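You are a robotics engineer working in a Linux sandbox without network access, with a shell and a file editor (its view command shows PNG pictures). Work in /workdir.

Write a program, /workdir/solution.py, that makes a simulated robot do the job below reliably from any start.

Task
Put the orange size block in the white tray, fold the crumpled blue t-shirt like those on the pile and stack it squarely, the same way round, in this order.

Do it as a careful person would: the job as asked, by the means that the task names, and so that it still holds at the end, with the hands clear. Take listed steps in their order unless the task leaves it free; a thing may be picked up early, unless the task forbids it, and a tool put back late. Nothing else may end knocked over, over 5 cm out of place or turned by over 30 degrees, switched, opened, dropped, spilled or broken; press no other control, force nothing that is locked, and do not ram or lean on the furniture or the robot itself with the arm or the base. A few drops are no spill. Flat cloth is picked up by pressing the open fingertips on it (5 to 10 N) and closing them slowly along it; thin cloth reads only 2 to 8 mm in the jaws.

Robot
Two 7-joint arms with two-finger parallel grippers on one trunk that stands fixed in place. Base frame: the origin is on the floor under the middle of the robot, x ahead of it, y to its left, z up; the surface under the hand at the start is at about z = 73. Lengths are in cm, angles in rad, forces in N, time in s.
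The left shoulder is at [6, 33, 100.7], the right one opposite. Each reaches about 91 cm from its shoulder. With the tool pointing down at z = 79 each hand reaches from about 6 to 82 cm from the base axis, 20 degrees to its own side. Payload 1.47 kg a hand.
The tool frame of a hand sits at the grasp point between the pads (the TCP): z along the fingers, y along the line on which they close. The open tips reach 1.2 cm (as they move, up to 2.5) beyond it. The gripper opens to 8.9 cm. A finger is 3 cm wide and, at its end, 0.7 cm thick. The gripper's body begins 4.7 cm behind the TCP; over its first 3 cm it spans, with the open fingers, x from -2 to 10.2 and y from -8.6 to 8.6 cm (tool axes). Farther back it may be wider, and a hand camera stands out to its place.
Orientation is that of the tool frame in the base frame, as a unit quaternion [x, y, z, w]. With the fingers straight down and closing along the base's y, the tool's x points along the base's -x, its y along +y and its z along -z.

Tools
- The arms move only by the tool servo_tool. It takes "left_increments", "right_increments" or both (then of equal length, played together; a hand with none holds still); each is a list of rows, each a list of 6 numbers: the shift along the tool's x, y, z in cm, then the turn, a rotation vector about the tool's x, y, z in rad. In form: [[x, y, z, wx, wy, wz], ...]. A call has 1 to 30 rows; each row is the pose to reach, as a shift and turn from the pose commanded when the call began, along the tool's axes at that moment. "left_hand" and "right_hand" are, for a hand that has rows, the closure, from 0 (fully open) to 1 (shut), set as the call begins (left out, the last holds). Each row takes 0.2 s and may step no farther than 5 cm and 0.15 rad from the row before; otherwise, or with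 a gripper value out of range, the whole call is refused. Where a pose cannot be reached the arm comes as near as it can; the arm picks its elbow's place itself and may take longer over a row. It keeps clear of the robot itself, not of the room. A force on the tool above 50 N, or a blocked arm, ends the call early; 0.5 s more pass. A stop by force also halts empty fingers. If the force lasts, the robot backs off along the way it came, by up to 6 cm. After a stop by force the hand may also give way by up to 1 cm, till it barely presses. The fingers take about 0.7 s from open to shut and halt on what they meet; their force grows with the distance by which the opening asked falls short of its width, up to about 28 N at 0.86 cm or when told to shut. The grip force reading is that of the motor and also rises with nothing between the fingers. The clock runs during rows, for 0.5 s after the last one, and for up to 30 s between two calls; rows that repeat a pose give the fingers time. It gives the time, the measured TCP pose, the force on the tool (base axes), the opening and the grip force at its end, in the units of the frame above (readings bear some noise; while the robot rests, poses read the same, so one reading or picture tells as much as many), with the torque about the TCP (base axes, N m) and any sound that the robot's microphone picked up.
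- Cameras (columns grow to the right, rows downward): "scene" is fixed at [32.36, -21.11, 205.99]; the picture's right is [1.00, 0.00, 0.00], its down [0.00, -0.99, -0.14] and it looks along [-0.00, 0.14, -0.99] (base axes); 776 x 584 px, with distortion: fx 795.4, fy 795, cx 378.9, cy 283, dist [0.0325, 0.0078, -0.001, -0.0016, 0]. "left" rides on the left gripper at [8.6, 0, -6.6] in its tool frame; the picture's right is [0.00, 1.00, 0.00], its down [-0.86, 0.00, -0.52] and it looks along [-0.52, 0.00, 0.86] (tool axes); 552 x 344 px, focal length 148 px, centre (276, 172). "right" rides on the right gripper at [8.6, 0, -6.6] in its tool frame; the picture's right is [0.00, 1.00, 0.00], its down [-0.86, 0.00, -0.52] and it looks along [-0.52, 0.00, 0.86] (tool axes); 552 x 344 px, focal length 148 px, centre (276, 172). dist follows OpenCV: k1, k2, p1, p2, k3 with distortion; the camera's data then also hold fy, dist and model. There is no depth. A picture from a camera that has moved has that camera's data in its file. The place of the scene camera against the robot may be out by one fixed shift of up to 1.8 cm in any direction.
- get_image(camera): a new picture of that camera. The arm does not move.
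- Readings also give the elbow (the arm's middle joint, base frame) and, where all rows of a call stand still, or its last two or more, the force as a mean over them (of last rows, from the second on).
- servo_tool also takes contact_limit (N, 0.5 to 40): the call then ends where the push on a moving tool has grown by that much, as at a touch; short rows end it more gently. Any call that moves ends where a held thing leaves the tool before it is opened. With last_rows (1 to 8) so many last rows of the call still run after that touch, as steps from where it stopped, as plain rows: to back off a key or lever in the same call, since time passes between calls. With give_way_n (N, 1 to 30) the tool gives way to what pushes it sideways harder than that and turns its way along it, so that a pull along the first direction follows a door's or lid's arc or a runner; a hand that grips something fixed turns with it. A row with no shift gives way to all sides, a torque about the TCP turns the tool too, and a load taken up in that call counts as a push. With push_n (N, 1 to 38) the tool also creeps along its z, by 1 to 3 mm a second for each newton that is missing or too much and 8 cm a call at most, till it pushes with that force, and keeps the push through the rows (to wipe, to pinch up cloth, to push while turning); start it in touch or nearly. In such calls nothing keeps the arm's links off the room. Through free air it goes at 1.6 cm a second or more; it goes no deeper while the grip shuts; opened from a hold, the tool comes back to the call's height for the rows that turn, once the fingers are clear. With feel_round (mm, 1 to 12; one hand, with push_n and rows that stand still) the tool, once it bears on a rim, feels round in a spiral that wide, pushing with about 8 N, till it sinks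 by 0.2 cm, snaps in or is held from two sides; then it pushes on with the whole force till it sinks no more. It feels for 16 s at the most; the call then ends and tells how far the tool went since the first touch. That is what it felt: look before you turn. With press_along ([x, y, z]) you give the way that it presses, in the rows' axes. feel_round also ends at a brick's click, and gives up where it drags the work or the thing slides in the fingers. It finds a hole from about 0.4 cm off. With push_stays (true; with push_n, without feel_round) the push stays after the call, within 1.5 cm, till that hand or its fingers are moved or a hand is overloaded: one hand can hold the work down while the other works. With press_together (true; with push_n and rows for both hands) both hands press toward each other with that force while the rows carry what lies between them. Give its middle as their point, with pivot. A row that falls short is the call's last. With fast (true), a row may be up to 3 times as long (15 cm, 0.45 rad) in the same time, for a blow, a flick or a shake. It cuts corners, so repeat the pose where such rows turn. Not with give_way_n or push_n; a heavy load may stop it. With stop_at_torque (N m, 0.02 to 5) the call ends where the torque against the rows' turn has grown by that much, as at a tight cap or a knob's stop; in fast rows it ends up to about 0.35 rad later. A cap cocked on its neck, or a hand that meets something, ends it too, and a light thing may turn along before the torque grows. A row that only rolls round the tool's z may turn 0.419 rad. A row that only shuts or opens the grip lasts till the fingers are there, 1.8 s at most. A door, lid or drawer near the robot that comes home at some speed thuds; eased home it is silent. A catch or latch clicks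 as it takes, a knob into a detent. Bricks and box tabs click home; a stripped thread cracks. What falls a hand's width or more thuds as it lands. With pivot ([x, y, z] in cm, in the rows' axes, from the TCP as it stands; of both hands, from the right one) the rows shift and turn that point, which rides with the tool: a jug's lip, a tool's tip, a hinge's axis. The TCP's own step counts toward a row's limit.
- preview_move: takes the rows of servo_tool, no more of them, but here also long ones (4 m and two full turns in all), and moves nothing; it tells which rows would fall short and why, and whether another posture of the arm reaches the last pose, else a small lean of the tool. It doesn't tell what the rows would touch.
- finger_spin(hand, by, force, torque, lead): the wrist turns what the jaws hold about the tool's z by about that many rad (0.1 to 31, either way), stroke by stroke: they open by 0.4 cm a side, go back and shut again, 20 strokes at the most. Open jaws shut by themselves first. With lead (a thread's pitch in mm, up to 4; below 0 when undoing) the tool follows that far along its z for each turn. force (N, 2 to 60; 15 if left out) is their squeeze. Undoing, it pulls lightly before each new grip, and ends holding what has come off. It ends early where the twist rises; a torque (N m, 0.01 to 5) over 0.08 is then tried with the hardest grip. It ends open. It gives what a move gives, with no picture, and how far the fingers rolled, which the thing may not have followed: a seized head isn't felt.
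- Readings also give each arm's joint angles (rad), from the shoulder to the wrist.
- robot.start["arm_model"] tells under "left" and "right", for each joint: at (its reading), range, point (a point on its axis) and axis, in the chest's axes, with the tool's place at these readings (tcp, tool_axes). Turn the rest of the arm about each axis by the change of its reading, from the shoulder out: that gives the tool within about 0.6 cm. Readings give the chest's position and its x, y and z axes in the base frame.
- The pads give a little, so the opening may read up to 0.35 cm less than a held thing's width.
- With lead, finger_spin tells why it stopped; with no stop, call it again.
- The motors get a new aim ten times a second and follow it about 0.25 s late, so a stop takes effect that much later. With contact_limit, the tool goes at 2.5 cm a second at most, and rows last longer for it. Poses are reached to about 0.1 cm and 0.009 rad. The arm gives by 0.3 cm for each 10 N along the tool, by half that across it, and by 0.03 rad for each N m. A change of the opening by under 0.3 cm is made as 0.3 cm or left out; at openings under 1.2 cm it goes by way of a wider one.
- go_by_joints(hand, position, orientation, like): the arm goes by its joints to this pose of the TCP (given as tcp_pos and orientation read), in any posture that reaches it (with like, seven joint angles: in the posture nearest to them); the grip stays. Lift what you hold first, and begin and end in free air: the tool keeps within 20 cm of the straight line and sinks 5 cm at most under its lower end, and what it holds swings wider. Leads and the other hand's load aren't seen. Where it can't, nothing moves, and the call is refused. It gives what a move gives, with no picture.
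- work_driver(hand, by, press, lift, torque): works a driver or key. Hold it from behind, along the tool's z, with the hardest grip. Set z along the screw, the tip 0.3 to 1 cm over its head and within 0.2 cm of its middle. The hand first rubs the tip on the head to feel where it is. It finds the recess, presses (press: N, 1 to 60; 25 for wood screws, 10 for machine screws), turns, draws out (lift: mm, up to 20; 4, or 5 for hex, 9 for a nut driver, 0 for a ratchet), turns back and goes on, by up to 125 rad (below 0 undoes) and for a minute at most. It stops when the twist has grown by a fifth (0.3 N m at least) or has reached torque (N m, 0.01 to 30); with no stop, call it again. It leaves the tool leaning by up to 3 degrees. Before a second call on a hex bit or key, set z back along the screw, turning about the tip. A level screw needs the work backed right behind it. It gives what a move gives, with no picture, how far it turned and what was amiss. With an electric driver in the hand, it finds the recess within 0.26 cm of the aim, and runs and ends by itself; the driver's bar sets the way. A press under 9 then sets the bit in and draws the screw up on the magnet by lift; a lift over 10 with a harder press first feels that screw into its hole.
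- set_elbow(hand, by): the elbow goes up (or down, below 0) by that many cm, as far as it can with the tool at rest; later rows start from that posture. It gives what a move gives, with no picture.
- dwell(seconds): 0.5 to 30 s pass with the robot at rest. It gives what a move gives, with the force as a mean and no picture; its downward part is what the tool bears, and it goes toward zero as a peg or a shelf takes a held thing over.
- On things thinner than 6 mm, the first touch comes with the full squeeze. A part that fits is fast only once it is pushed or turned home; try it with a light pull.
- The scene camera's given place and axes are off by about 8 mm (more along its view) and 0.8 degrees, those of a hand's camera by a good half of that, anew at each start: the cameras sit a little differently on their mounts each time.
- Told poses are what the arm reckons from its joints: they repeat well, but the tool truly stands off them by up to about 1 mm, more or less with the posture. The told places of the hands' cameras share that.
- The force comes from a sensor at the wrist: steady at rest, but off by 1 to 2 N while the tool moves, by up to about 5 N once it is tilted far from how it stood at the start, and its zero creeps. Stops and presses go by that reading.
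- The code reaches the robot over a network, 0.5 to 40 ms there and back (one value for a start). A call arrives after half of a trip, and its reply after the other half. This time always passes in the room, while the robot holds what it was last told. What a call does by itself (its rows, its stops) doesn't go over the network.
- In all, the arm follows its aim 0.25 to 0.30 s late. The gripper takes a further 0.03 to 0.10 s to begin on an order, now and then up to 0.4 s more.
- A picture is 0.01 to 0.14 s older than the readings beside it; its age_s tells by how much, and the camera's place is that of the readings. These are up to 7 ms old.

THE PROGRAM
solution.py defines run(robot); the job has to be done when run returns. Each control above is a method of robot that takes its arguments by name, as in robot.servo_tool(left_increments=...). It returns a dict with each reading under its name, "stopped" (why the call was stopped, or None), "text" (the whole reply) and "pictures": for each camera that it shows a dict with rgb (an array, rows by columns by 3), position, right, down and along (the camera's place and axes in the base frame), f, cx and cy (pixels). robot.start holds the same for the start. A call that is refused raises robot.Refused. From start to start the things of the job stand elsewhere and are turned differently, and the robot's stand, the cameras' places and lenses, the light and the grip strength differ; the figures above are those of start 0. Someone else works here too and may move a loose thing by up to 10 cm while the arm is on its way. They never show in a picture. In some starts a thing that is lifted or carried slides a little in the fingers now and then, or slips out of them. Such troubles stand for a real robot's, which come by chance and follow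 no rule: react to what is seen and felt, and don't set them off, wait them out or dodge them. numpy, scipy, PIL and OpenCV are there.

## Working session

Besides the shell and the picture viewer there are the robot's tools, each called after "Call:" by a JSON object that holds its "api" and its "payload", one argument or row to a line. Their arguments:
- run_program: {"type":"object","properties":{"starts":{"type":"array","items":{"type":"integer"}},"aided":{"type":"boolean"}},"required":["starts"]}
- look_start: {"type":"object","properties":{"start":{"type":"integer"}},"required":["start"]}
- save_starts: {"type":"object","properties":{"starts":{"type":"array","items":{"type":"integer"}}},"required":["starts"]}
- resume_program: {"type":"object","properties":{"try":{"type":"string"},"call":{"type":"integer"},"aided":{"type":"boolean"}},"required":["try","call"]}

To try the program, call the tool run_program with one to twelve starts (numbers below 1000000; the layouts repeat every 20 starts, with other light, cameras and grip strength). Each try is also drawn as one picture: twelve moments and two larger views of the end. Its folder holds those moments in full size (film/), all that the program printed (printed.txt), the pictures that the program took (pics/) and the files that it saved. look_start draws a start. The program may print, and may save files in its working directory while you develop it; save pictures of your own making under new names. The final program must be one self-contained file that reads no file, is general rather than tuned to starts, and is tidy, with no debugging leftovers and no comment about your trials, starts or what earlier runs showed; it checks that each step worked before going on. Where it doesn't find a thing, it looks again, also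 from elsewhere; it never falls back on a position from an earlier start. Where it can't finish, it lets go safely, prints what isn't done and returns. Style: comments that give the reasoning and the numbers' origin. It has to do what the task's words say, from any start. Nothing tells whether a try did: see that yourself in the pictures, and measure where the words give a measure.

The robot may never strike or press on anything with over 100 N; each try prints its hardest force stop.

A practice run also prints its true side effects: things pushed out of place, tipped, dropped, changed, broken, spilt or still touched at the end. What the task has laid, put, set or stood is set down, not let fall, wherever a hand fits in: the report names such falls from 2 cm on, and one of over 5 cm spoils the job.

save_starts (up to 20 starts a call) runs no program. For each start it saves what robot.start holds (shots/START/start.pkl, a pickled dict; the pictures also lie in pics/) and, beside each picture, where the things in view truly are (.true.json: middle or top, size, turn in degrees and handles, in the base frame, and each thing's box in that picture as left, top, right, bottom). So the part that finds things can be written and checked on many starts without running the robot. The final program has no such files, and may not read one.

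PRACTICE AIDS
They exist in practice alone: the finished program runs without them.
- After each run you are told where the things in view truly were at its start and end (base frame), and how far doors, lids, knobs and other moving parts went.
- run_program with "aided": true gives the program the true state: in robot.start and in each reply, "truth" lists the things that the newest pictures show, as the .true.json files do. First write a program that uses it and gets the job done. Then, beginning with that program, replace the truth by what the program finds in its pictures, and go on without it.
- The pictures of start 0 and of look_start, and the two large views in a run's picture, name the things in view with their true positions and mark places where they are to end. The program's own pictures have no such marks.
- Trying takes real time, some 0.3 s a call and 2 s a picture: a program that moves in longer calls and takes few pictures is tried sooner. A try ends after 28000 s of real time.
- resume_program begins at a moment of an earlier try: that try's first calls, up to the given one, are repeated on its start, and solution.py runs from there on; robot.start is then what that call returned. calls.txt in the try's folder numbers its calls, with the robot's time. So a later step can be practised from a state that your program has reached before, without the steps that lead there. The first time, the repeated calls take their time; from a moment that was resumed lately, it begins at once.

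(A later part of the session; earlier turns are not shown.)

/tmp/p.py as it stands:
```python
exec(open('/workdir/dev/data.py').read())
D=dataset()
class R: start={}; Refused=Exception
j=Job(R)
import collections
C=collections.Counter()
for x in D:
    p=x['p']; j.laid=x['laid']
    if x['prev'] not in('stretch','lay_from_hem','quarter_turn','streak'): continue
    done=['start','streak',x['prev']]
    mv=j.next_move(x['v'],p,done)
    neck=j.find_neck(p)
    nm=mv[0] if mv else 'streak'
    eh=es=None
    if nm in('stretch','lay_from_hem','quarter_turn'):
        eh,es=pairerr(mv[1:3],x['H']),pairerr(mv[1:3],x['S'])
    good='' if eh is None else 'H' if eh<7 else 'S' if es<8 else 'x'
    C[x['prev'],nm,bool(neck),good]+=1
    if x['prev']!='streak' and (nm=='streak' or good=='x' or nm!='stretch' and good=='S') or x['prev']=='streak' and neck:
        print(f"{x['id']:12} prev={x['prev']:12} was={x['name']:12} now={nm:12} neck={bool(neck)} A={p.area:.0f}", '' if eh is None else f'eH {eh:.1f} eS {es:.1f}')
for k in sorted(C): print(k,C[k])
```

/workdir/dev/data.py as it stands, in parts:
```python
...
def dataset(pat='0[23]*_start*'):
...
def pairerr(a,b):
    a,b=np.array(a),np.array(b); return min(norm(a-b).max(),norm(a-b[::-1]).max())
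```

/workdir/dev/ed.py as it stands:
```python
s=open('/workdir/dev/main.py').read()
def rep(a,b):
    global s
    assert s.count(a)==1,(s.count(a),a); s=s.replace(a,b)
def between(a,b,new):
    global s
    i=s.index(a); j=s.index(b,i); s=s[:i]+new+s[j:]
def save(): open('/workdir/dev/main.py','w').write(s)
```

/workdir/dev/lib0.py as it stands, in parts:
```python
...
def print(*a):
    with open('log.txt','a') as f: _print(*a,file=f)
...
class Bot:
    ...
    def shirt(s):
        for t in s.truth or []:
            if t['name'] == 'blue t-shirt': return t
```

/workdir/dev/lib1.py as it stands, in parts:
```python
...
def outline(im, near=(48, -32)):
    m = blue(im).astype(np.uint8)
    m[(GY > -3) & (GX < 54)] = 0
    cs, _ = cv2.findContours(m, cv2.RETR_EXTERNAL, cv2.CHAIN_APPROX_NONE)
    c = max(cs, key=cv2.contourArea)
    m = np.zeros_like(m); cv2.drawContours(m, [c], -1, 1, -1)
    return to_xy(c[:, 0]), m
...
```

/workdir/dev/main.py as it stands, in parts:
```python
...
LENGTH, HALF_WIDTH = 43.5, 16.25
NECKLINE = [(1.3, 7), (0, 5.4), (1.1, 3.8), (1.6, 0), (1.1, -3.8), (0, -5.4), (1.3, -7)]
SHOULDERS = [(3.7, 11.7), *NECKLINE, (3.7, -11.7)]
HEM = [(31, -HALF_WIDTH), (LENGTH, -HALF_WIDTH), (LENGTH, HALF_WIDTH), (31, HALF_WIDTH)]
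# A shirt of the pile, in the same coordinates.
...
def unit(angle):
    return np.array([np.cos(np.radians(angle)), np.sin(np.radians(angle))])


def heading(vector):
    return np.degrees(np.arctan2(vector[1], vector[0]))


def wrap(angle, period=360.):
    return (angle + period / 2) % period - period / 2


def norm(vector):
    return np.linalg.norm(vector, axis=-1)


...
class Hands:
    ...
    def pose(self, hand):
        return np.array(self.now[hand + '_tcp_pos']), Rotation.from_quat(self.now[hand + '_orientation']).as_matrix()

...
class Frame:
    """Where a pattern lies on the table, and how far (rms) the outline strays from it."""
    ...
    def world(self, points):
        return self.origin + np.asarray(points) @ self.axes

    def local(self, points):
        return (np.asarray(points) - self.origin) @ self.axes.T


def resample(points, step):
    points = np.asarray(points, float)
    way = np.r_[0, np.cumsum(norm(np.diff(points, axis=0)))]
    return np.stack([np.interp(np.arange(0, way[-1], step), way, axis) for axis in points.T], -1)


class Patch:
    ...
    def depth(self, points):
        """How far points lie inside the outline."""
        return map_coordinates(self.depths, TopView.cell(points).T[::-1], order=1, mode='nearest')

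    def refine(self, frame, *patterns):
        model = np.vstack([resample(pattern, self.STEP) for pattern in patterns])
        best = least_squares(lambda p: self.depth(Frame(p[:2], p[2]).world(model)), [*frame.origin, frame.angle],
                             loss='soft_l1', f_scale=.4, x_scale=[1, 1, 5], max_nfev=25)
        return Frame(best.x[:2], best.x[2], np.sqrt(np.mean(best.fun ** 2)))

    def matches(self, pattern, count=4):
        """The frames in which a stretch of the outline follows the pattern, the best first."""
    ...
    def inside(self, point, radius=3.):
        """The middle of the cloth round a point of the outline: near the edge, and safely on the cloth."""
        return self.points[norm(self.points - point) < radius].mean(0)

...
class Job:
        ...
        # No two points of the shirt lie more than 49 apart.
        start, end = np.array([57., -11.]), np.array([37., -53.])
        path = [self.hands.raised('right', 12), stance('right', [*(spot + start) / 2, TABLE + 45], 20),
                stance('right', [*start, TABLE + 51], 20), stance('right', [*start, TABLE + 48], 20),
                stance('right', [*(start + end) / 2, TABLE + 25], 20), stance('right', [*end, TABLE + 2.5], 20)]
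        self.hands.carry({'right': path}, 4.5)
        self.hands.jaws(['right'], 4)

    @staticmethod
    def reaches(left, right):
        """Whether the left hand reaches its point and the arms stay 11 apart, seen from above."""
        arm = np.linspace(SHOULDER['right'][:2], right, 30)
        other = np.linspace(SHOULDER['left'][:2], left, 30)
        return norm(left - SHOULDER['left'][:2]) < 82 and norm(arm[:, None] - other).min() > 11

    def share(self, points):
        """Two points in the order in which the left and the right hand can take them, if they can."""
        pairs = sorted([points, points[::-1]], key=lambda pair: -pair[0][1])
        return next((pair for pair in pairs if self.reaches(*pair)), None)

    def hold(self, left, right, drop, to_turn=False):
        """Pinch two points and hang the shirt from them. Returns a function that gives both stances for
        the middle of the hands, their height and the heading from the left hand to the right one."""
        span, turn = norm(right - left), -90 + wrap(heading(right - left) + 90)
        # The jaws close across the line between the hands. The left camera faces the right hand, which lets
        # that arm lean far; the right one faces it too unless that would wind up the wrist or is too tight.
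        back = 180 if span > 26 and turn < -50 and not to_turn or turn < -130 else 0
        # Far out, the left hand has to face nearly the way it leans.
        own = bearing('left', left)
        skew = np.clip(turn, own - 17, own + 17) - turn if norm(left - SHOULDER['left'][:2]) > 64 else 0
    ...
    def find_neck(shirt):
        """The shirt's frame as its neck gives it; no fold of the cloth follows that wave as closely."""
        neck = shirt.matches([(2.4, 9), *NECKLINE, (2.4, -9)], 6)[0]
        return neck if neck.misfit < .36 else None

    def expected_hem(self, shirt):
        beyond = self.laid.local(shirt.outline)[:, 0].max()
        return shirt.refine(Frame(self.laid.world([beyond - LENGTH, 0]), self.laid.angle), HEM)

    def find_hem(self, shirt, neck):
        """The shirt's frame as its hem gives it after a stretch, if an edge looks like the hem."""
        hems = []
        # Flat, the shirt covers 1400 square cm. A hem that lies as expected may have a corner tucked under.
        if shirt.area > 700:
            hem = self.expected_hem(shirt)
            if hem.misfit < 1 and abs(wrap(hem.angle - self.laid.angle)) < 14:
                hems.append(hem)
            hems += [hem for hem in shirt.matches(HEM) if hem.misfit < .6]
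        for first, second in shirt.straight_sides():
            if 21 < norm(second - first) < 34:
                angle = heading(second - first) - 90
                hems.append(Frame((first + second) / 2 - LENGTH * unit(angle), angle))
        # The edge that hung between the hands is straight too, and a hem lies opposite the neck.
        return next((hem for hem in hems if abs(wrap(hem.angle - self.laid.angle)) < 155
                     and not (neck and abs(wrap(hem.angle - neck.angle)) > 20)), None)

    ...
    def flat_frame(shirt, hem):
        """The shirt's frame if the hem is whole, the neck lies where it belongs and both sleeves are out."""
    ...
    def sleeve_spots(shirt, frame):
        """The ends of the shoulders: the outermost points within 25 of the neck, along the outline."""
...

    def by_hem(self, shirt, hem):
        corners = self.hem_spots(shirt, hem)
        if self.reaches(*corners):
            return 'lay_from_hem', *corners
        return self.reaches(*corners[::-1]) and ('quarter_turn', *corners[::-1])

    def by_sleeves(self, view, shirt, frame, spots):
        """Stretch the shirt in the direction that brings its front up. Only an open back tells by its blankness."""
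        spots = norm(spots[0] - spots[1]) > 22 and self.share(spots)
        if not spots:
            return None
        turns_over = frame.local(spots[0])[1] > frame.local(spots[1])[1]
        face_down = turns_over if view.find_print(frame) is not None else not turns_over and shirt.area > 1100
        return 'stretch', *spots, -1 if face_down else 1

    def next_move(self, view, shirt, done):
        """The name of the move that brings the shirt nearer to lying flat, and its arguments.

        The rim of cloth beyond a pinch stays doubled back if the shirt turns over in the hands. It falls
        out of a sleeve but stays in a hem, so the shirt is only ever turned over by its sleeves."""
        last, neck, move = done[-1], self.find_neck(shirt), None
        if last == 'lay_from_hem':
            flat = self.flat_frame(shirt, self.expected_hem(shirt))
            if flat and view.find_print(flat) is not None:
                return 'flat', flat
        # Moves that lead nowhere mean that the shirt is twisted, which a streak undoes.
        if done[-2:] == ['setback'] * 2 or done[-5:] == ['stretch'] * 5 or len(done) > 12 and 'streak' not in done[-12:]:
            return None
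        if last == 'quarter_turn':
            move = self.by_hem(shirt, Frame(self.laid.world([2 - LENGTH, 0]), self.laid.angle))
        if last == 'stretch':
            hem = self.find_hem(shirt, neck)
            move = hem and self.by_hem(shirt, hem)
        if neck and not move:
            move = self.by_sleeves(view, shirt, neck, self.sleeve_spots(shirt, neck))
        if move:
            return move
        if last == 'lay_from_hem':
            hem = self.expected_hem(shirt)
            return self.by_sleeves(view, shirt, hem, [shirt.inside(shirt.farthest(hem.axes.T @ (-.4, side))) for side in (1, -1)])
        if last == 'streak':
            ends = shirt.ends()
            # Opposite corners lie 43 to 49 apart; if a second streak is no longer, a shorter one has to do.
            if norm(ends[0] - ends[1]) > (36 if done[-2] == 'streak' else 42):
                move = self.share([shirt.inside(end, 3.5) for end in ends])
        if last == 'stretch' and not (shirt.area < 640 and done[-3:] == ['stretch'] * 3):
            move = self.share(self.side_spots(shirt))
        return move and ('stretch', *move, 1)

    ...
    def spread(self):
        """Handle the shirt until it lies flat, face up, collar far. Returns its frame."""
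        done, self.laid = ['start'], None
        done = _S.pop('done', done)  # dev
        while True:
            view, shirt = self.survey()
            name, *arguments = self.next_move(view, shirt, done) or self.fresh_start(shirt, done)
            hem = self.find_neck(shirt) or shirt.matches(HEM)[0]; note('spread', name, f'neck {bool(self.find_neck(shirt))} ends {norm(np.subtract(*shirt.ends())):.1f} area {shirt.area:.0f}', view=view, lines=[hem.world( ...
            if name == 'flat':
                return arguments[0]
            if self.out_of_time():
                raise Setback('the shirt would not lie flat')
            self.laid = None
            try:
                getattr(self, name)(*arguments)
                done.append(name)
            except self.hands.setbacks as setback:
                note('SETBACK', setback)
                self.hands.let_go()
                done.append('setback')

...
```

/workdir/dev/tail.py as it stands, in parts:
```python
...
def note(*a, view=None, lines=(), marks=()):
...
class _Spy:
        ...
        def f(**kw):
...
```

View /workdir/dev/a.png

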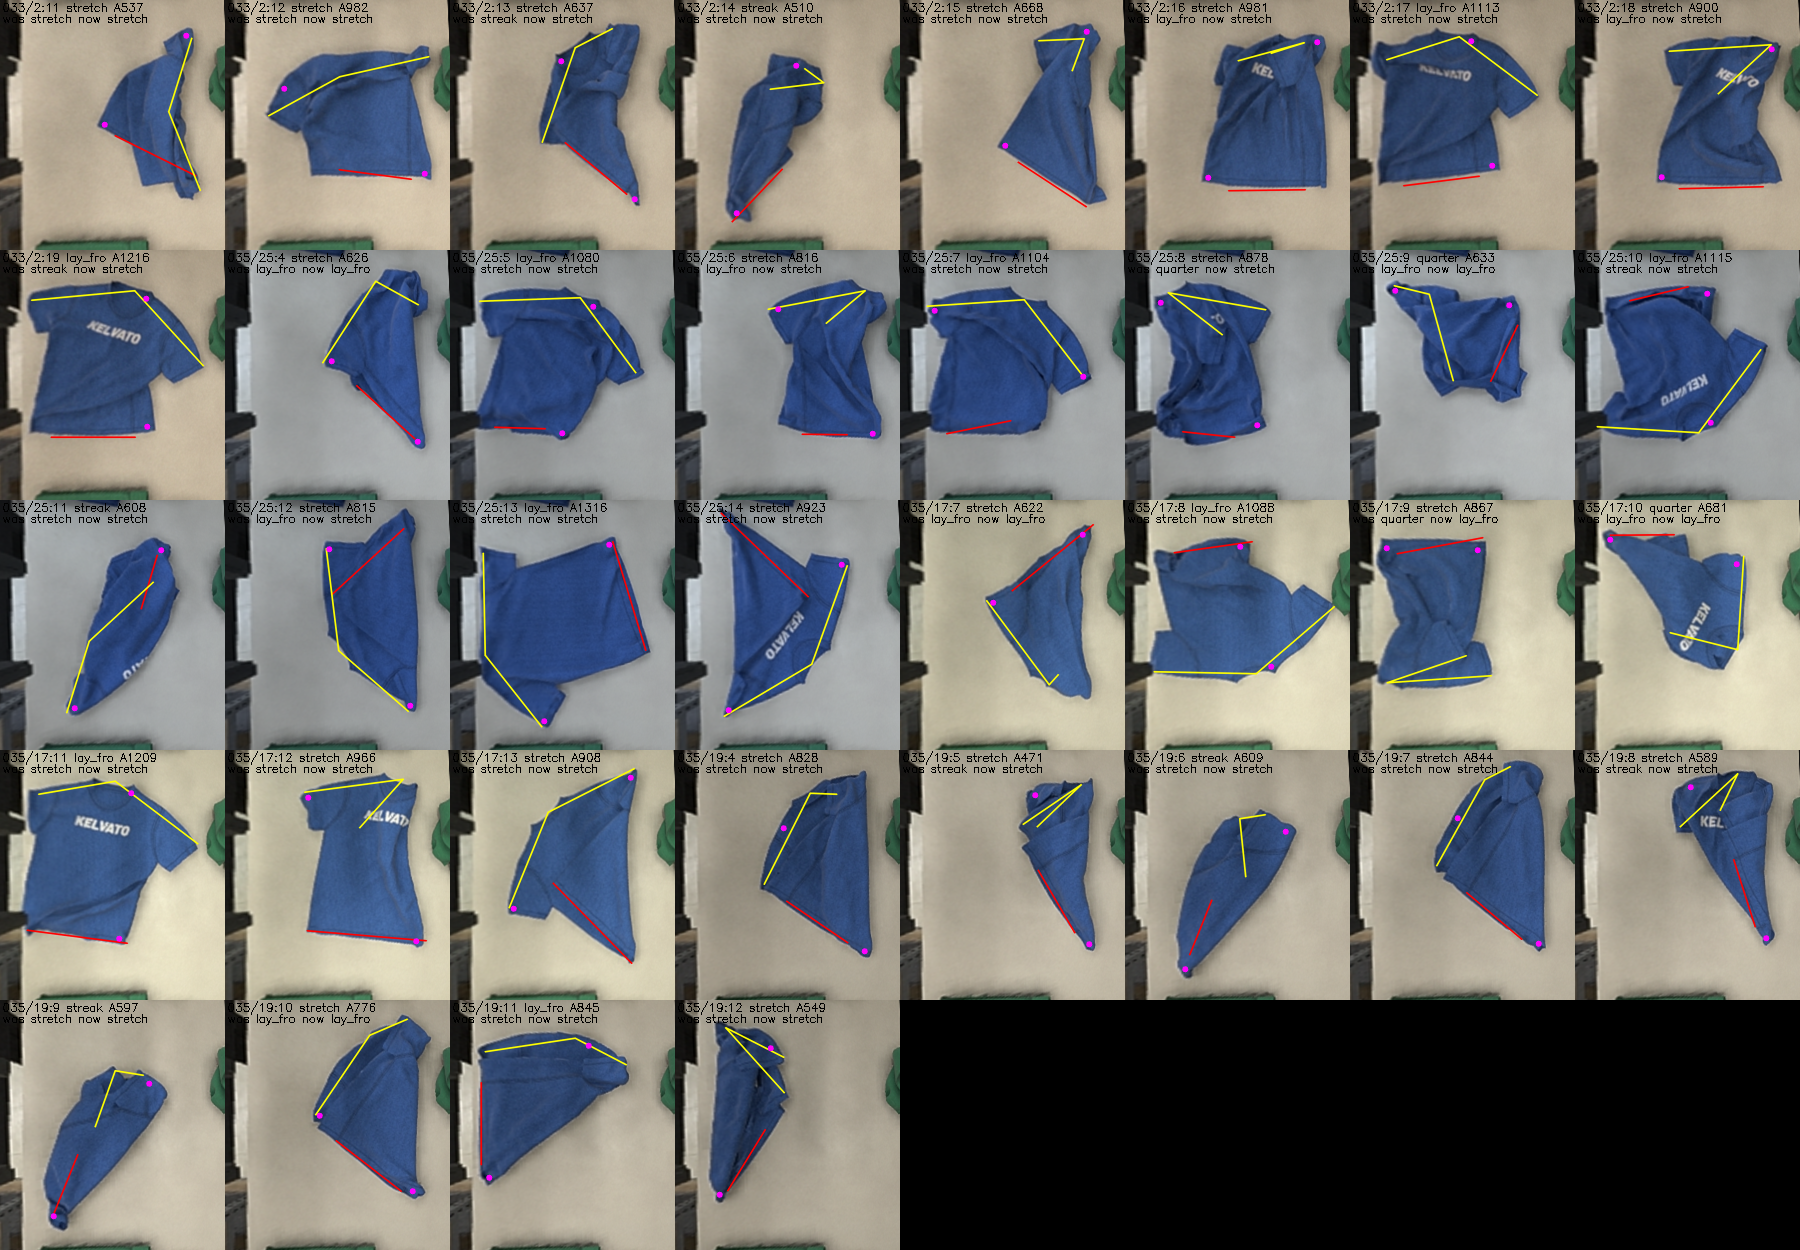

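```bash
cd /workdir; cat > /tmp/r.py <<'EOF'
exec(open('/workdir/dev/data.py').read())
import pickle
D=dataset()
# the flat pattern from the flattest views
class R: start={}; Refused=Exception
j=Job(R)
fl=[x for x in D if x['name']=='flat']
im=np.full((700,700,3),255,np.uint8)
for x in fl:
    j.laid=x['laid']; f=j.flat_frame(x['p'],j.expected_hem(x['p']))
    if not f: continue
    l=f.local(x['p'].outline)
    cv2.polylines(im,[np.round(l[:,::-1]*12+[350,60]).astype(np.int32)],True,(200,100,0),1)
half=[(1.6,0),(1.1,3.8),(0,5.4),(1.3,7),(3.7,11.7),(11.8,24.3),(19.5,19),(17.5,16.25),(43.5,16.25),(43.5,0)]
cv2.polylines(im,[np.round(np.array(half)[:,::-1]*12+[350,60]).astype(np.int32)],False,(0,0,255),2)
cv2.imwrite('dev/a.png',im)
EOF
python3 /tmp/r.py
```

```text
(no output)
```

View /workdir/dev/a.png

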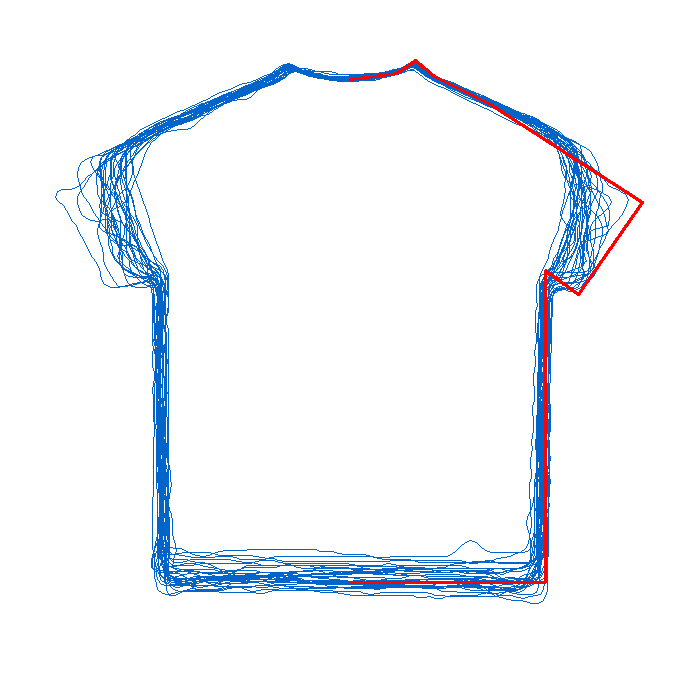

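```bash
cd /workdir; cat > /tmp/r.py <<'EOF'
exec(open('/workdir/dev/data.py').read())
import time
D=[x for x in dataset() if x['p'].area>800 and x['prev'] in('stretch','lay_from_hem','setback')]
class R: start={}; Refused=Exception
j=Job(R)
def pat(tip,low):
    half=[(3.7,11.7),tip,low,(18,16),(43.5,16)]
    h=np.array(half)
    return np.vstack([h[::-1],NECKLINE,h*[1,-1],h[-1:]])
W=pat((10.5,23),(19,18.5))
model=resample(W,1.)
def fit(p):
    fs=[]
    for a in range(0,360,30):
        f=p.refine(Frame(p.middle-22*unit(a),a),W)
        f.cost=np.mean(np.minimum(abs(p.depth(f.world(model))),3))
        fs.append(f)
    return sorted(fs,key=lambda f:f.cost)
rows=[]
t=time.time()
for x in D:
    p=x['p']; fs=fit(p); f=fs[0]
    other=next((g for g in fs if abs(wrap(g.angle-f.angle))>40),fs[-1])
    ta=heading(x['H'].mean(0)-x['N'])
    n=j.find_neck(p)
    f2=min(fs,key=lambda f:f.misfit)
    sp=j.sleeve_spots(p,f)
    rows.append((f.cost,f"{x['id']:10} {x['prev'][:7]:8} A{p.area:5.0f} cost {f.cost:.2f} other {other.cost:.2f} angerr {wrap(f.angle-ta):5.0f} eS {pairerr(sp,x['S']):5.1f} | rms {f2.misfit:.2f} {wrap(f2.angle-ta):5.0f} | neck "+(f"{wrap(n.angle-ta):4.0f} {pairerr(j.sleeve_spots(p,n),x['S']):5.1f}" if n else '')))
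print((time.time()-t)/len(D))
for c,r in sorted(rows):
    if c>.75: print(r)
print(len(rows))
EOF
python3 /tmp/r.py
```

```text
0.08805401848583687
020/2:11   lay_fro  A 1319 cost 0.75 other 1.55 angerr     0 eS   3.3 | rms 1.00     0 | neck   -0   3.3
020/2:9    lay_fro  A 1350 cost 0.76 other 1.43 angerr    -1 eS   3.8 | rms 1.18    -1 | neck   -2   3.8
033/10:7   lay_fro  A 1309 cost 0.77 other 1.51 angerr    -0 eS   2.2 | rms 1.14    -0 | neck   -0   2.2
035/29:5   lay_fro  A 1310 cost 0.77 other 1.54 angerr    -1 eS   4.9 | rms 1.13    -1 | neck    2   4.9
020/12:5   lay_fro  A 1315 cost 0.80 other 1.48 angerr     1 eS   2.5 | rms 1.19     1 | neck    0   2.7
020/5:6    lay_fro  A 1305 cost 0.81 other 1.58 angerr     3 eS   2.5 | rms 1.04     3 | neck    4   2.5
035/22:11  lay_fro  A 1322 cost 0.82 other 1.50 angerr     0 eS   4.0 | rms 1.41     0 | neck    1   4.0
035/17:15  lay_fro  A 1297 cost 0.83 other 1.54 angerr    -1 eS   1.9 | rms 1.22    -1 | neck 
035/25:13  lay_fro  A 1316 cost 0.86 other 1.55 angerr    -4 eS   1.6 | rms 1.28    -4 | neck 
033/14:13  lay_fro  A 1293 cost 0.86 other 1.56 angerr    -0 eS   2.6 | rms 1.24    -0 | neck    0   8.3
020/7:10   lay_fro  A 1304 cost 0.87 other 1.56 angerr     1 eS   4.6 | rms 1.17     1 | neck    3   4.6
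033/14:6   lay_fro  A 1293 cost 0.88 other 1.57 angerr    -2 eS   2.4 | rms 1.16    -2 | neck   -1   2.8
033/14:24  lay_fro  A 1290 cost 0.91 other 1.58 angerr    -0 eS   2.9 | rms 1.25    -0 | neck 
033/14:19  lay_fro  A 1286 cost 0.92 other 1.60 angerr    -1 eS   3.2 | rms 1.18    -1 | neck   -0   3.2
020/4:11   lay_fro  A 1456 cost 0.92 other 1.53 angerr     1 eS   5.1 | rms 1.12     1 | neck    0   4.8
020/10:12  lay_fro  A 1288 cost 0.93 other 1.63 angerr     1 eS   2.6 | rms 1.19     1 | neck    1   2.6
020/12:6   stretch  A 1272 cost 0.94 other 1.76 angerr     0 eS   1.4 | rms 1.79     0 | neck 
035/18:15  stretch  A 1307 cost 0.96 other 1.61 angerr     1 eS   2.8 | rms 1.30     1 | neck    2   2.8
020/2:12   stretch  A 1285 cost 0.97 other 1.79 angerr     0 eS   1.6 | rms 1.72     0 | neck 
020/10:9   stretch  A 1263 cost 1.00 other 1.70 angerr     0 eS   1.2 | rms 1.82     0 | neck 
035/34:15  lay_fro  A 1270 cost 1.00 other 1.66 angerr    -3 eS   4.1 | rms 1.19    -3 | neck    2   4.2
020/2:10   stretch  A 1258 cost 1.01 other 1.78 angerr     0 eS   2.3 | rms 1.84     0 | neck 
020/10:7   stretch  A 1250 cost 1.03 other 1.78 angerr     0 eS   2.5 | rms 1.85     0 | neck 
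020/10:6   lay_fro  A 1276 cost 1.03 other 1.66 angerr    -0 eS   4.6 | rms 1.32    -0 | neck    2   4.6
033/4:21   stretch  A 1322 cost 1.05 other 1.70 angerr     1 eS   1.7 | rms 1.53     1 | neck   -5   1.3
033/14:22  lay_fro  A 1266 cost 1.07 other 1.63 angerr    -1 eS   3.9 | rms 1.44    -1 | neck    0   3.9
020/10:10  lay_fro  A 1268 cost 1.08 other 1.62 angerr    -1 eS   3.1 | rms 1.42    -1 | neck    1   2.9
020/10:11  stretch  A 1232 cost 1.09 other 1.83 angerr     1 eS   1.6 | rms 2.01     1 | neck 
020/0:6    lay_fro  A 1272 cost 1.09 other 1.74 angerr     2 eS   5.3 | rms 1.54     2 | neck    4   5.3
033/8:6    lay_fro  A 1260 cost 1.10 other 1.59 angerr    -2 eS   2.2 | rms 1.43    -2 | neck   -3   1.8
020/10:8   lay_fro  A 1265 cost 1.10 other 1.68 angerr    -1 eS   2.9 | rms 1.39    -1 | neck    2   2.9
035/34:10  lay_fro  A 1258 cost 1.10 other 1.65 angerr    -1 eS   1.9 | rms 1.35    -1 | neck   -1   1.8
020/7:6    lay_fro  A 1305 cost 1.10 other 1.55 angerr    -4 eS   2.5 | rms 1.60    -4 | neck   -5   2.5
033/4:5    lay_fro  A 1351 cost 1.12 other 1.51 angerr    -1 eS   1.3 | rms 1.52    -2 | neck    2   1.3
035/18:14  lay_fro  A 1233 cost 1.14 other 1.41 angerr    -3 eS   7.1 | rms 2.05    -3 | neck 
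020/7:11   stretch  A 1193 cost 1.17 other 1.93 angerr     0 eS   3.5 | rms 2.79     0 | neck 
035/19:15  lay_fro  A 1240 cost 1.19 other 1.63 angerr   -10 eS   5.8 | rms 1.99   -10 | neck 
020/8:5    stretch  A 1178 cost 1.19 other 1.99 angerr     2 eS   1.7 | rms 2.69     2 | neck 
035/23:6   stretch  A 1246 cost 1.22 other 1.93 angerr    -0 eS   2.6 | rms 2.36    -0 | neck 
020/0:7    stretch  A 1200 cost 1.24 other 1.96 angerr     0 eS   4.7 | rms 2.54     0 | neck 
020/1:12   stretch  A 1175 cost 1.28 other 1.88 angerr    -8 eS   3.4 | rms 2.96    -8 | neck 
020/3:12   stretch  A 1184 cost 1.29 other 1.88 angerr    -0 eS   3.7 | rms 2.35    -0 | neck   -7   3.8
035/22:6   lay_fro  A 1226 cost 1.29 other 1.62 angerr    -4 eS   3.5 | rms 1.81    -4 | neck   -3   3.5
020/3:4    stretch  A 1176 cost 1.32 other 1.92 angerr     3 eS   2.5 | rms 2.83     3 | neck   -3   2.5
033/14:23  stretch  A 1209 cost 1.33 other 1.85 angerr    -1 eS   5.1 | rms 1.92    -1 | neck 
035/29:9   stretch  A 1045 cost 1.34 other 1.97 angerr     0 eS   1.5 | rms 3.58   -89 | neck    6   1.1
033/6:6    stretch  A 1062 cost 1.34 other 1.86 angerr    -2 eS   1.7 | rms 3.81    91 | neck 
020/12:4   stretch  A 1076 cost 1.35 other 1.90 angerr    -0 eS   1.7 | rms 3.55   -90 | neck 
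020/10:5   stretch  A 1144 cost 1.36 other 2.00 angerr     3 eS   3.1 | rms 2.78     3 | neck 
020/5:13   stretch  A 1116 cost 1.36 other 1.91 angerr    -4 eS   2.2 | rms 3.37    -4 | neck 
033/8:7    stretch  A 1143 cost 1.36 other 1.87 angerr     1 eS   1.6 | rms 2.71     2 | neck 
035/34:14  stretch  A 1200 cost 1.38 other 1.82 angerr     0 eS   4.1 | rms 2.02     0 | neck 
020/6:10   stretch  A 1063 cost 1.39 other 1.93 angerr    -1 eS   1.7 | rms 3.61    88 | neck 
035/34:13  lay_fro  A 1216 cost 1.39 other 1.73 angerr    -1 eS   3.9 | rms 1.67    -1 | neck    2   3.9
035/17:11  lay_fro  A 1209 cost 1.40 other 1.77 angerr    -3 eS   2.4 | rms 2.02    -3 | neck 
033/3:13   stretch  A 1171 cost 1.41 other 1.91 angerr     1 eS   4.0 | rms 2.63     1 | neck 
033/7:5    stretch  A 1054 cost 1.44 other 1.95 angerr    -1 eS   2.0 | rms 3.63    87 | neck 
035/11:5   stretch  A 1136 cost 1.45 other 1.88 angerr    -5 eS   2.0 | rms 3.17    -5 | neck 
020/1:10   stretch  A 1047 cost 1.47 other 2.06 angerr     4 eS   2.1 | rms 3.60    93 | neck 
020/2:7    stretch  A 1101 cost 1.48 other 1.89 angerr    -0 eS   2.6 | rms 3.43    -0 | neck 
033/2:19   lay_fro  A 1216 cost 1.48 other 1.78 angerr     0 eS   2.0 | rms 2.50     0 | neck 
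020/5:5    stretch  A 1012 cost 1.48 other 2.05 angerr     5 eS   2.0 | rms 3.87    93 | neck 
033/13:4   stretch  A 1084 cost 1.50 other 1.87 angerr     4 eS   1.5 | rms 3.45    92 | neck 
020/4:10   stretch  A 1178 cost 1.50 other 1.89 angerr    -0 eS   1.2 | rms 2.90    -0 | neck 
035/16:18  stretch  A 1035 cost 1.52 other 1.93 angerr    -1 eS   1.5 | rms 3.65   -88 | neck 
035/29:6   stretch  A 1093 cost 1.52 other 1.79 angerr     4 eS   3.6 | rms 3.30   -85 | neck 
020/9:9    stretch  A 1124 cost 1.53 other 1.89 angerr    -1 eS   1.0 | rms 3.35    88 | neck 
033/4:8    stretch  A 1139 cost 1.54 other 1.83 angerr    -5 eS   1.4 | rms 3.02    -5 | neck 
035/29:8   lay_fro  A 1175 cost 1.55 other 1.86 angerr     1 eS   1.8 | rms 2.12     1 | neck   -2   1.8
020/5:7    stretch  A 1088 cost 1.56 other 1.87 angerr    -4 eS   1.8 | rms 3.50    -4 | neck 
035/30:5   stretch  A 1050 cost 1.57 other 1.95 angerr     0 eS   2.6 | rms 3.65   -89 | neck 
033/10:6   stretch  A 1041 cost 1.59 other 1.90 angerr    -4 eS   3.0 | rms 3.73    85 | neck 
033/14:7   stretch  A 1064 cost 1.62 other 1.81 angerr    -1 eS   3.1 | rms 3.51    90 | neck 
033/2:17   lay_fro  A 1113 cost 1.63 other 2.00 angerr    -5 eS   3.1 | rms 3.05    -5 | neck 
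033/3:4    stretch  A 1097 cost 1.63 other 1.87 angerr     4 eS   1.9 | rms 3.43   -86 | neck 
035/16:4   stretch  A 1079 cost 1.64 other 1.89 angerr     2 eS   1.7 | rms 3.43    90 | neck 
033/2:7    stretch  A 1060 cost 1.67 other 1.90 angerr    -3 eS   2.0 | rms 3.47    85 | neck 
035/23:3   stretch  A 1054 cost 1.67 other 1.99 angerr   -22 eS   1.7 | rms 3.94  -135 | neck  -16   1.7
035/25:15  stretch  A 1065 cost 1.67 other 1.97 angerr     7 eS   2.0 | rms 3.52   -80 | neck 
033/4:6    stretch  A 1091 cost 1.67 other 2.02 angerr     2 eS  20.2 | rms 3.85   167 | neck 
035/34:9   stretch  A  954 cost 1.68 other 2.15 angerr    -5 eS   3.0 | rms 4.02    83 | neck 
035/29:4   stretch  A  993 cost 1.68 other 2.09 angerr     1 eS   2.4 | rms 3.94   -87 | neck 
020/9:8    stretch  A  985 cost 1.69 other 2.06 angerr   -27 eS   1.1 | rms 4.58  -156 | neck 
035/25:7   lay_fro  A 1104 cost 1.69 other 2.01 angerr    -2 eS   2.1 | rms 3.51  -145 | neck   -1   2.1
020/7:8    stretch  A 1050 cost 1.71 other 1.89 angerr     1 eS   2.6 | rms 3.64   -88 | neck 
033/3:6    stretch  A 1085 cost 1.74 other 1.74 angerr     9 eS   3.7 | rms 3.45   -77 | neck 
035/22:7   stretch  A 1040 cost 1.75 other 1.82 angerr    92 eS  29.3 | rms 3.44     2 | neck 
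035/23:4   stretch  A 1066 cost 1.75 other 1.97 angerr    -4 eS   1.6 | rms 3.53    81 | neck 
033/4:7    stretch  A  976 cost 1.75 other 2.08 angerr    29 eS   1.6 | rms 4.90   158 | neck   24   1.6
035/11:4   stretch  A 1002 cost 1.78 other 2.04 angerr    19 eS   1.7 | rms 4.14   139 | neck   16   1.7
035/17:8   lay_fro  A 1088 cost 1.78 other 1.80 angerr    -3 eS   2.3 | rms 3.55  -136 | neck   -3   2.3
035/34:5   stretch  A  957 cost 1.79 other 2.06 angerr    -9 eS   2.6 | rms 4.09   -97 | neck 
035/22:10  stretch  A 1018 cost 1.79 other 2.05 angerr     5 eS   3.5 | rms 3.80  -174 | neck 
033/3:18   stretch  A  992 cost 1.79 other 1.96 angerr     6 eS   0.9 | rms 3.64   -78 | neck 
033/3:11   stretch  A  983 cost 1.80 other 2.17 angerr   -13 eS   2.8 | rms 4.14    70 | neck 
035/15:5   stretch  A  862 cost 1.82 other 2.23 angerr     0 eS   0.8 | rms 4.68    92 | neck 
020/9:3    stretch  A  978 cost 1.82 other 2.04 angerr   -20 eS   1.4 | rms 4.22  -141 | neck  -19   1.4
035/25:14  stretch  A  923 cost 1.82 other 2.07 angerr    31 eS   1.8 | rms 5.27   161 | neck   29   1.8
020/3:6    stretch  A 1031 cost 1.82 other 1.96 angerr     3 eS   1.8 | rms 3.57   -83 | neck 
033/1:5    stretch  A 1003 cost 1.82 other 2.05 angerr   -10 eS   1.6 | rms 4.05    76 | neck 
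020/9:4    stretch  A 1088 cost 1.82 other 1.93 angerr     5 eS  16.0 | rms 3.66     5 | neck 
020/3:3    stretch  A  973 cost 1.82 other 2.03 angerr   -24 eS   1.9 | rms 4.42  -140 | neck  -18   1.9
035/25:10  lay_fro  A 1115 cost 1.83 other 1.90 angerr   150 eS  30.5 | rms 3.14   150 | neck 
035/25:5   lay_fro  A 1080 cost 1.84 other 1.98 angerr     2 eS   1.9 | rms 3.29     2 | neck 
035/17:14  stretch  A 1024 cost 1.84 other 1.88 angerr    -2 eS   3.2 | rms 3.64    -2 | neck 
033/14:18  stretch  A  960 cost 1.84 other 2.14 angerr     1 eS   1.4 | rms 4.09   -84 | neck 
033/10:5   stretch  A  970 cost 1.84 other 1.97 angerr     6 eS   2.3 | rms 4.22   125 | neck    8   2.3
020/12:3   stretch  A  936 cost 1.85 other 2.10 angerr   -30 eS   1.6 | rms 5.17  -159 | neck  -28   1.6
033/10:16  stretch  A 1011 cost 1.85 other 2.25 angerr   147 eS  34.3 | rms 3.22   -13 | neck 
033/14:12  stretch  A  965 cost 1.87 other 2.18 angerr     1 eS   2.3 | rms 4.12    88 | neck 
033/0:4    stretch  A  960 cost 1.87 other 2.17 angerr    14 eS   1.6 | rms 3.91   -74 | neck 
035/22:9   lay_fro  A 1117 cost 1.88 other 1.99 angerr   173 eS  28.4 | rms 2.49     1 | neck    2   3.0
020/6:9    stretch  A  985 cost 1.90 other 2.09 angerr   -13 eS   1.6 | rms 4.02  -140 | neck 
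020/4:9    stretch  A  952 cost 1.90 other 2.06 angerr    21 eS   1.8 | rms 4.39   141 | neck   16   1.7
035/19:14  stretch  A  968 cost 1.90 other 2.03 angerr    73 eS  36.9 | rms 3.93   -15 | neck 
033/10:25  stretch  A 1087 cost 1.90 other 1.93 angerr    -6 eS   8.2 | rms 2.84    -9 | neck   -1   8.1
033/4:19   stretch  A  961 cost 1.91 other 1.93 angerr   -11 eS   1.8 | rms 3.87  -102 | neck 
035/34:11  stretch  A  996 cost 1.93 other 1.99 angerr    96 eS  30.6 | rms 3.98     5 | neck 
033/2:5    stretch  A  957 cost 1.96 other 2.02 angerr    76 eS  34.9 | rms 4.11   162 | neck 
033/5:12   stretch  A  943 cost 1.97 other 2.02 angerr     9 eS   2.2 | rms 4.16   101 | neck 
035/18:11  stretch  A  955 cost 1.98 other 2.02 angerr  -143 eS  34.0 | rms 3.74    -8 | neck 
033/8:5    stretch  A  926 cost 1.99 other 2.03 angerr    70 eS  32.6 | rms 4.12   -18 | neck 
033/14:5   stretch  A  965 cost 1.99 other 2.10 angerr   -11 eS   2.4 | rms 4.18   -98 | neck 
033/6:5    stretch  A  907 cost 2.01 other 2.14 angerr    24 eS   1.7 | rms 4.75   145 | neck   17   1.6
033/5:17   stretch  A 1047 cost 2.01 other 2.08 angerr    11 eS   5.2 | rms 3.01    11 | neck    6   5.2
020/8:4    stretch  A  921 cost 2.01 other 2.04 angerr  -119 eS  31.9 | rms 5.02   155 | neck 
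035/34:6   lay_fro  A 1060 cost 2.02 other 2.09 angerr    -5 eS  16.2 | rms 3.56   170 | neck 
033/3:3    stretch  A  931 cost 2.03 other 2.03 angerr   -23 eS   2.1 | rms 4.66  -148 | neck  -19   2.0
035/17:13  stretch  A  908 cost 2.03 other 2.14 angerr    26 eS   2.4 | rms 5.18   161 | neck 
035/11:17  stretch  A  862 cost 2.03 other 2.15 angerr  -150 eS  36.7 | rms 5.46    -2 | neck 
035/19:13  stretch  A  852 cost 2.04 other 2.22 angerr    30 eS   4.6 | rms 5.13   146 | neck   29   4.2
033/2:12   stretch  A  982 cost 2.05 other 2.09 angerr    71 eS  26.3 | rms 4.02    71 | neck 
033/13:3   stretch  A  878 cost 2.05 other 2.17 angerr   112 eS  29.5 | rms 5.49  -164 | neck  -30   1.3
035/16:3   stretch  A  895 cost 2.07 other 2.09 angerr   -30 eS   1.4 | rms 5.34  -161 | neck  -28   1.4
033/5:22   stretch  A  814 cost 2.08 other 2.33 angerr    59 eS  14.9 | rms 5.73  -166 | neck 
020/9:7    stretch  A  975 cost 2.09 other 2.23 angerr     1 eS  15.8 | rms 4.73  -165 | neck 
035/17:12  stretch  A  966 cost 2.09 other 2.17 angerr    10 eS  15.4 | rms 4.24  -167 | neck 
033/10:17  stretch  A  858 cost 2.11 other 2.19 angerr   -21 eS   2.6 | rms 5.38  -159 | neck  -21   2.6
035/18:13  stretch  A  906 cost 2.11 other 2.14 angerr   116 eS  29.0 | rms 5.46  -157 | neck  -28   2.1
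035/16:17  stretch  A  851 cost 2.11 other 2.23 angerr  -111 eS  31.3 | rms 5.48   161 | neck   22   2.0
033/14:4   stretch  A  886 cost 2.12 other 2.18 angerr  -130 eS  26.2 | rms 5.05   142 | neck    7   2.4
020/1:9    stretch  A  882 cost 2.12 other 2.18 angerr    32 eS   1.7 | rms 5.35   163 | neck   29   1.7
033/4:18   stretch  A  801 cost 2.12 other 2.28 angerr    48 eS   4.9 | rms 6.52   178 | neck 
020/10:4   stretch  A  907 cost 2.13 other 2.14 angerr   102 eS  25.6 | rms 4.81   -55 | neck 
033/14:17  stretch  A  818 cost 2.14 other 2.23 angerr   114 eS  30.6 | rms 5.56   155 | neck 
020/5:12   stretch  A  817 cost 2.14 other 2.30 angerr   106 eS  23.0 | rms 6.25    26 | neck  -37   1.8
035/30:4   stretch  A  969 cost 2.16 other 2.17 angerr   -40 eS  13.6 | rms 4.11   132 | neck    9   1.7
033/5:9    stretch  A  979 cost 2.16 other 2.20 angerr   141 eS  22.7 | rms 3.61    -9 | neck 
033/10:11  stretch  A  814 cost 2.16 other 2.28 angerr    55 eS  13.0 | rms 6.10   177 | neck 
020/7:5    stretch  A  959 cost 2.17 other 2.25 angerr  -168 eS  32.7 | rms 3.70   -12 | neck 
033/14:11  stretch  A  840 cost 2.17 other 2.20 angerr   -17 eS   2.1 | rms 5.21  -140 | neck  -21   2.1
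020/5:4    stretch  A  886 cost 2.18 other 2.19 angerr   -50 eS  20.6 | rms 5.02   131 | neck    7   1.8
035/29:3   stretch  A  817 cost 2.18 other 2.19 angerr   120 eS  29.2 | rms 5.43  -143 | neck  -18   2.0
020/9:5    stretch  A  876 cost 2.19 other 2.20 angerr    38 eS   5.0 | rms 5.56   172 | neck   30   5.0
033/10:26  stretch  A  845 cost 2.21 other 2.21 angerr   -23 eS   2.8 | rms 5.62  -163 | neck 
035/19:11  lay_fro  A  845 cost 2.22 other 2.25 angerr   134 eS  31.6 | rms 5.72   160 | neck 
033/7:4    stretch  A  855 cost 2.22 other 2.25 angerr  -138 eS  24.8 | rms 4.98   124 | neck   -1   2.3
035/25:6   stretch  A  816 cost 2.22 other 2.33 angerr   166 eS  29.8 | rms 4.91    16 | neck 
035/25:12  stretch  A  815 cost 2.23 other 2.23 angerr   105 eS  20.7 | rms 6.43    29 | neck  -39   1.5
033/2:16   stretch  A  981 cost 2.24 other 2.28 angerr     9 eS  19.1 | rms 3.79  -165 | neck 
035/19:7   stretch  A  844 cost 2.25 other 2.26 angerr   136 eS  32.1 | rms 6.00   177 | neck 
035/17:9   stretch  A  867 cost 2.28 other 2.45 angerr  -131 eS  26.8 | rms 4.61    22 | neck 
020/0:5    stretch  A  814 cost 2.29 other 2.30 angerr   164 eS  21.3 | rms 4.94    95 | neck 
035/19:4   stretch  A  828 cost 2.34 other 2.35 angerr   -97 eS  30.0 | rms 5.96   177 | neck 
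033/2:18   stretch  A  900 cost 2.34 other 2.36 angerr   -65 eS  24.9 | rms 4.33  -162 | neck 
035/25:8   stretch  A  878 cost 2.35 other 2.55 angerr    71 eS  27.3 | rms 4.69   -16 | neck 
033/5:5    stretch  A  816 cost 2.37 other 2.46 angerr    68 eS  31.6 | rms 4.84  -112 | neck 
205
```

```bash
cd /workdir; cat > /tmp/e.py <<'EOF'
exec(open('/workdir/dev/ed.py').read())
rep("""HEM = [(31, -HALF_WIDTH),""","""SIDE = [(LENGTH, 16), (18, 16), (19, 18.5), (10.5, 23)]
WHOLE = [*SIDE, *SHOULDERS, *[(along, -across) for along, across in SIDE[::-1]], SIDE[0]]
HEM = [(31, -HALF_WIDTH),""")
between("    @staticmethod\n    def find_neck", "    def expected_hem", '''    @staticmethod
    def find_pose(shirt):
        """The shirt's frame if it can be told: by the neck, whose wave no fold of the cloth follows as closely,
        or by the whole outline where that fits one way round clearly better than any other."""
        neck = shirt.matches([(2.4, 9), *NECKLINE, (2.4, -9)], 6)[0]
        if neck.misfit < .36:
            return neck
        frames = [shirt.refine(Frame(shirt.middle - LENGTH / 2 * unit(angle), angle), WHOLE) for angle in range(0, 360, 30)]
        costs = [np.minimum(abs(shirt.depth(frame.world(resample(WHOLE, 1)))), 3).mean() for frame in frames]
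        best = frames[np.argmin(costs)]
        rivals = [cost for cost, frame in zip(costs, frames) if abs(wrap(frame.angle - best.angle)) > 40]
        return best if min(costs) < min(1.85, min(rivals, default=3) - .12) else None

''')
rep("def find_hem(self, shirt, neck):","def find_hem(self, shirt, pose):")
rep("and not (neck and abs(wrap(hem.angle - neck.angle)) > 20)), None)","and not (pose and abs(wrap(hem.angle - pose.angle)) > 20)), None)")
between("    @staticmethod\n    def sleeve_spots","    def by_hem","")
between("    def by_sleeves","        spots = norm(spots[0]",'''    def by_sleeves(self, view, shirt, frame):
        """Stretch the shirt in the direction that brings its front up. Only an open back tells by its blankness."""
        spots = []
        # A sleeve's end is the outermost point within 25 of the neck, along the outline.
        for side in (1, -1):
            neck_point = np.argmin(norm(shirt.outline - frame.world([0, 5.4 * side])))
            shoulder = shirt.outline[(neck_point - side * np.arange(12, 50)) % len(shirt.outline)]
            spots.append(shirt.inside(shoulder[np.argmax(side * frame.local(shoulder)[:, 1])]))
''')
between("        last, neck, move = done[-1]","        if last == 'lay_from_hem':\n            flat","        last, pose, move = done[-1], self.find_pose(shirt), None\n")
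between("            hem = self.find_hem(shirt, neck)","        if last == 'streak':",'''            hem = self.find_hem(shirt, pose)
            move = hem and self.by_hem(shirt, hem)
        if pose and not move:
            move = self.by_sleeves(view, shirt, pose) or shirt.area > 900 and self.by_hem(shirt, pose)
        if move:
            return move
''')
rep("if last == 'stretch' and not (shirt.area < 640","if last in ('stretch', 'lay_from_hem') and not (shirt.area < 640")
rep("hem = self.find_neck(shirt) or shirt.matches(HEM)[0]; note('spread', name, f'neck {bool(self.find_neck(shirt))} ends","hem = self.find_pose(shirt) or shirt.matches(HEM)[0]; note('spread', name, *arguments[2:], f'pose {bool(self.find_pose(shirt))} ends")
save()
EOF
python3 /tmp/e.py; sed -i 's/j.find_neck/j.find_pose/' /tmp/p.py; sed -i "s/if x\['prev'\]!='streak' and (nm=='streak' or good=='x' or nm!='stretch' and good=='S') or x\['prev'\]=='streak' and neck:/if (x['prev']!='streak' and (nm=='streak' or good=='x' or nm!='stretch' and good=='S')) and (neck or nm!='stretch' or x['prev']!='stretch') or x['prev']=='streak' and neck or x['prev']=='stretch' and nm=='stretch' and x['name'] in('lay_from_hem','quarter_turn'):/" /tmp/p.py; time python3 /tmp/p.py
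```

```text
020/0:3      prev=stretch      was=stretch      now=quarter_turn neck=False A=490 eH 26.4 eS 15.5
020/12:2     prev=streak       was=stretch      now=stretch      neck=True A=606 eH 33.2 eS 11.0
020/6:4      prev=stretch      was=stretch      now=stretch      neck=True A=766 eH 35.4 eS 9.8
020/6:5      prev=stretch      was=stretch      now=stretch      neck=True A=631 eH 27.5 eS 8.6
020/7:3      prev=streak       was=stretch      now=stretch      neck=True A=632 eH 19.0 eS 30.6
020/7:4      prev=stretch      was=stretch      now=stretch      neck=True A=741 eH 30.7 eS 8.2
020/7:5      prev=stretch      was=lay_from_hem now=stretch      neck=False A=959 eH 30.2 eS 32.7
020/7:7      prev=streak       was=stretch      now=stretch      neck=True A=491 eH 28.2 eS 2.4
020/9:2      prev=streak       was=stretch      now=stretch      neck=True A=540 eH 16.6 eS 6.7
033/10:19    prev=streak       was=stretch      now=stretch      neck=True A=431 eH 35.3 eS 10.4
033/2:16     prev=stretch      was=lay_from_hem now=stretch      neck=False A=981 eH 37.0 eS 30.2
033/2:18     prev=stretch      was=lay_from_hem now=stretch      neck=False A=900 eH 34.4 eS 25.6
033/2:23     prev=stretch      was=streak       now=stretch      neck=True A=452 eH 20.8 eS 27.6
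033/4:4      prev=stretch      was=lay_from_hem now=stretch      neck=False A=700 eH 23.4 eS 36.1
033/4:6      prev=stretch      was=stretch      now=stretch      neck=True A=1091 eH 32.9 eS 19.9
033/5:8      prev=stretch      was=stretch      now=lay_from_hem neck=False A=527 eH 27.5 eS 27.5
033/5:9      prev=stretch      was=streak       now=streak       neck=False A=979 
035/16:13    prev=streak       was=streak       now=stretch      neck=True A=394 eH 11.7 eS 20.9
035/17:4     prev=stretch      was=lay_from_hem now=lay_from_hem neck=False A=444 eH 28.4 eS 1.9
035/17:5     prev=lay_from_hem was=streak       now=stretch      neck=False A=687 eH 24.4 eS 31.5
035/17:10    prev=quarter_turn was=lay_from_hem now=lay_from_hem neck=False A=681 eH 17.3 eS 27.8
035/18:11    prev=stretch      was=streak       now=streak       neck=False A=955 
035/18:12    prev=streak       was=stretch      now=stretch      neck=True A=645 eH 33.6 eS 3.4
035/18:13    prev=stretch      was=lay_from_hem now=stretch      neck=True A=906 eH 34.5 eS 2.1
035/19:9     prev=streak       was=stretch      now=stretch      neck=True A=597 eH 25.2 eS 24.7
035/19:10    prev=stretch      was=lay_from_hem now=lay_from_hem neck=False A=776 eH 7.5 eS 32.6
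035/19:11    prev=lay_from_hem was=stretch      now=stretch      neck=False A=845 eH 34.6 eS 28.0
035/25:4     prev=stretch      was=lay_from_hem now=lay_from_hem neck=False A=626 eH 8.7 eS 30.9
035/25:6     prev=stretch      was=lay_from_hem now=stretch      neck=False A=816 eH 31.8 eS 30.0
035/25:8     prev=stretch      was=quarter_turn now=stretch      neck=False A=878 eH 32.7 eS 26.2
035/25:9     prev=quarter_turn was=lay_from_hem now=lay_from_hem neck=False A=633 eH 31.8 eS 23.4
035/25:10    prev=lay_from_hem was=streak       now=stretch      neck=False A=1115 eH 31.6 eS 19.3
035/25:12    prev=stretch      was=lay_from_hem now=stretch      neck=True A=815 eH 33.9 eS 1.5
035/34:6     prev=lay_from_hem was=streak       now=stretch      neck=False A=1060 eH 38.7 eS 27.2
('lay_from_hem', 'flat', True, '') 29
('lay_from_hem', 'lay_from_hem', True, 'H') 1
('lay_from_hem', 'stretch', False, 'S') 1
('lay_from_hem', 'stretch', False, 'x') 4
('lay_from_hem', 'stretch', True, 'S') 46
('quarter_turn', 'lay_from_hem', False, 'H') 15
('quarter_turn', 'lay_from_hem', False, 'x') 2
('streak', 'streak', False, '') 22
('streak', 'stretch', False, 'S') 24
('streak', 'stretch', False, 'x') 78
('streak', 'stretch', True, 'S') 3
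('streak', 'stretch', True, 'x') 5
('stretch', 'lay_from_hem', False, 'H') 20
('stretch', 'lay_from_hem', False, 'S') 1
('stretch', 'lay_from_hem', False, 'x') 3
('stretch', 'lay_from_hem', True, 'H') 35
('stretch', 'quarter_turn', False, 'H') 4
('stretch', 'quarter_turn', False, 'x') 1
('stretch', 'quarter_turn', True, 'H') 22
('stretch', 'streak', False, '') 2
('stretch', 'stretch', False, 'S') 20
('stretch', 'stretch', False, 'x') 46
('stretch', 'stretch', True, 'S') 34
('stretch', 'stretch', True, 'x') 5
real	1m24.004s
user	2m27.798s
sys	0m0.981s
```

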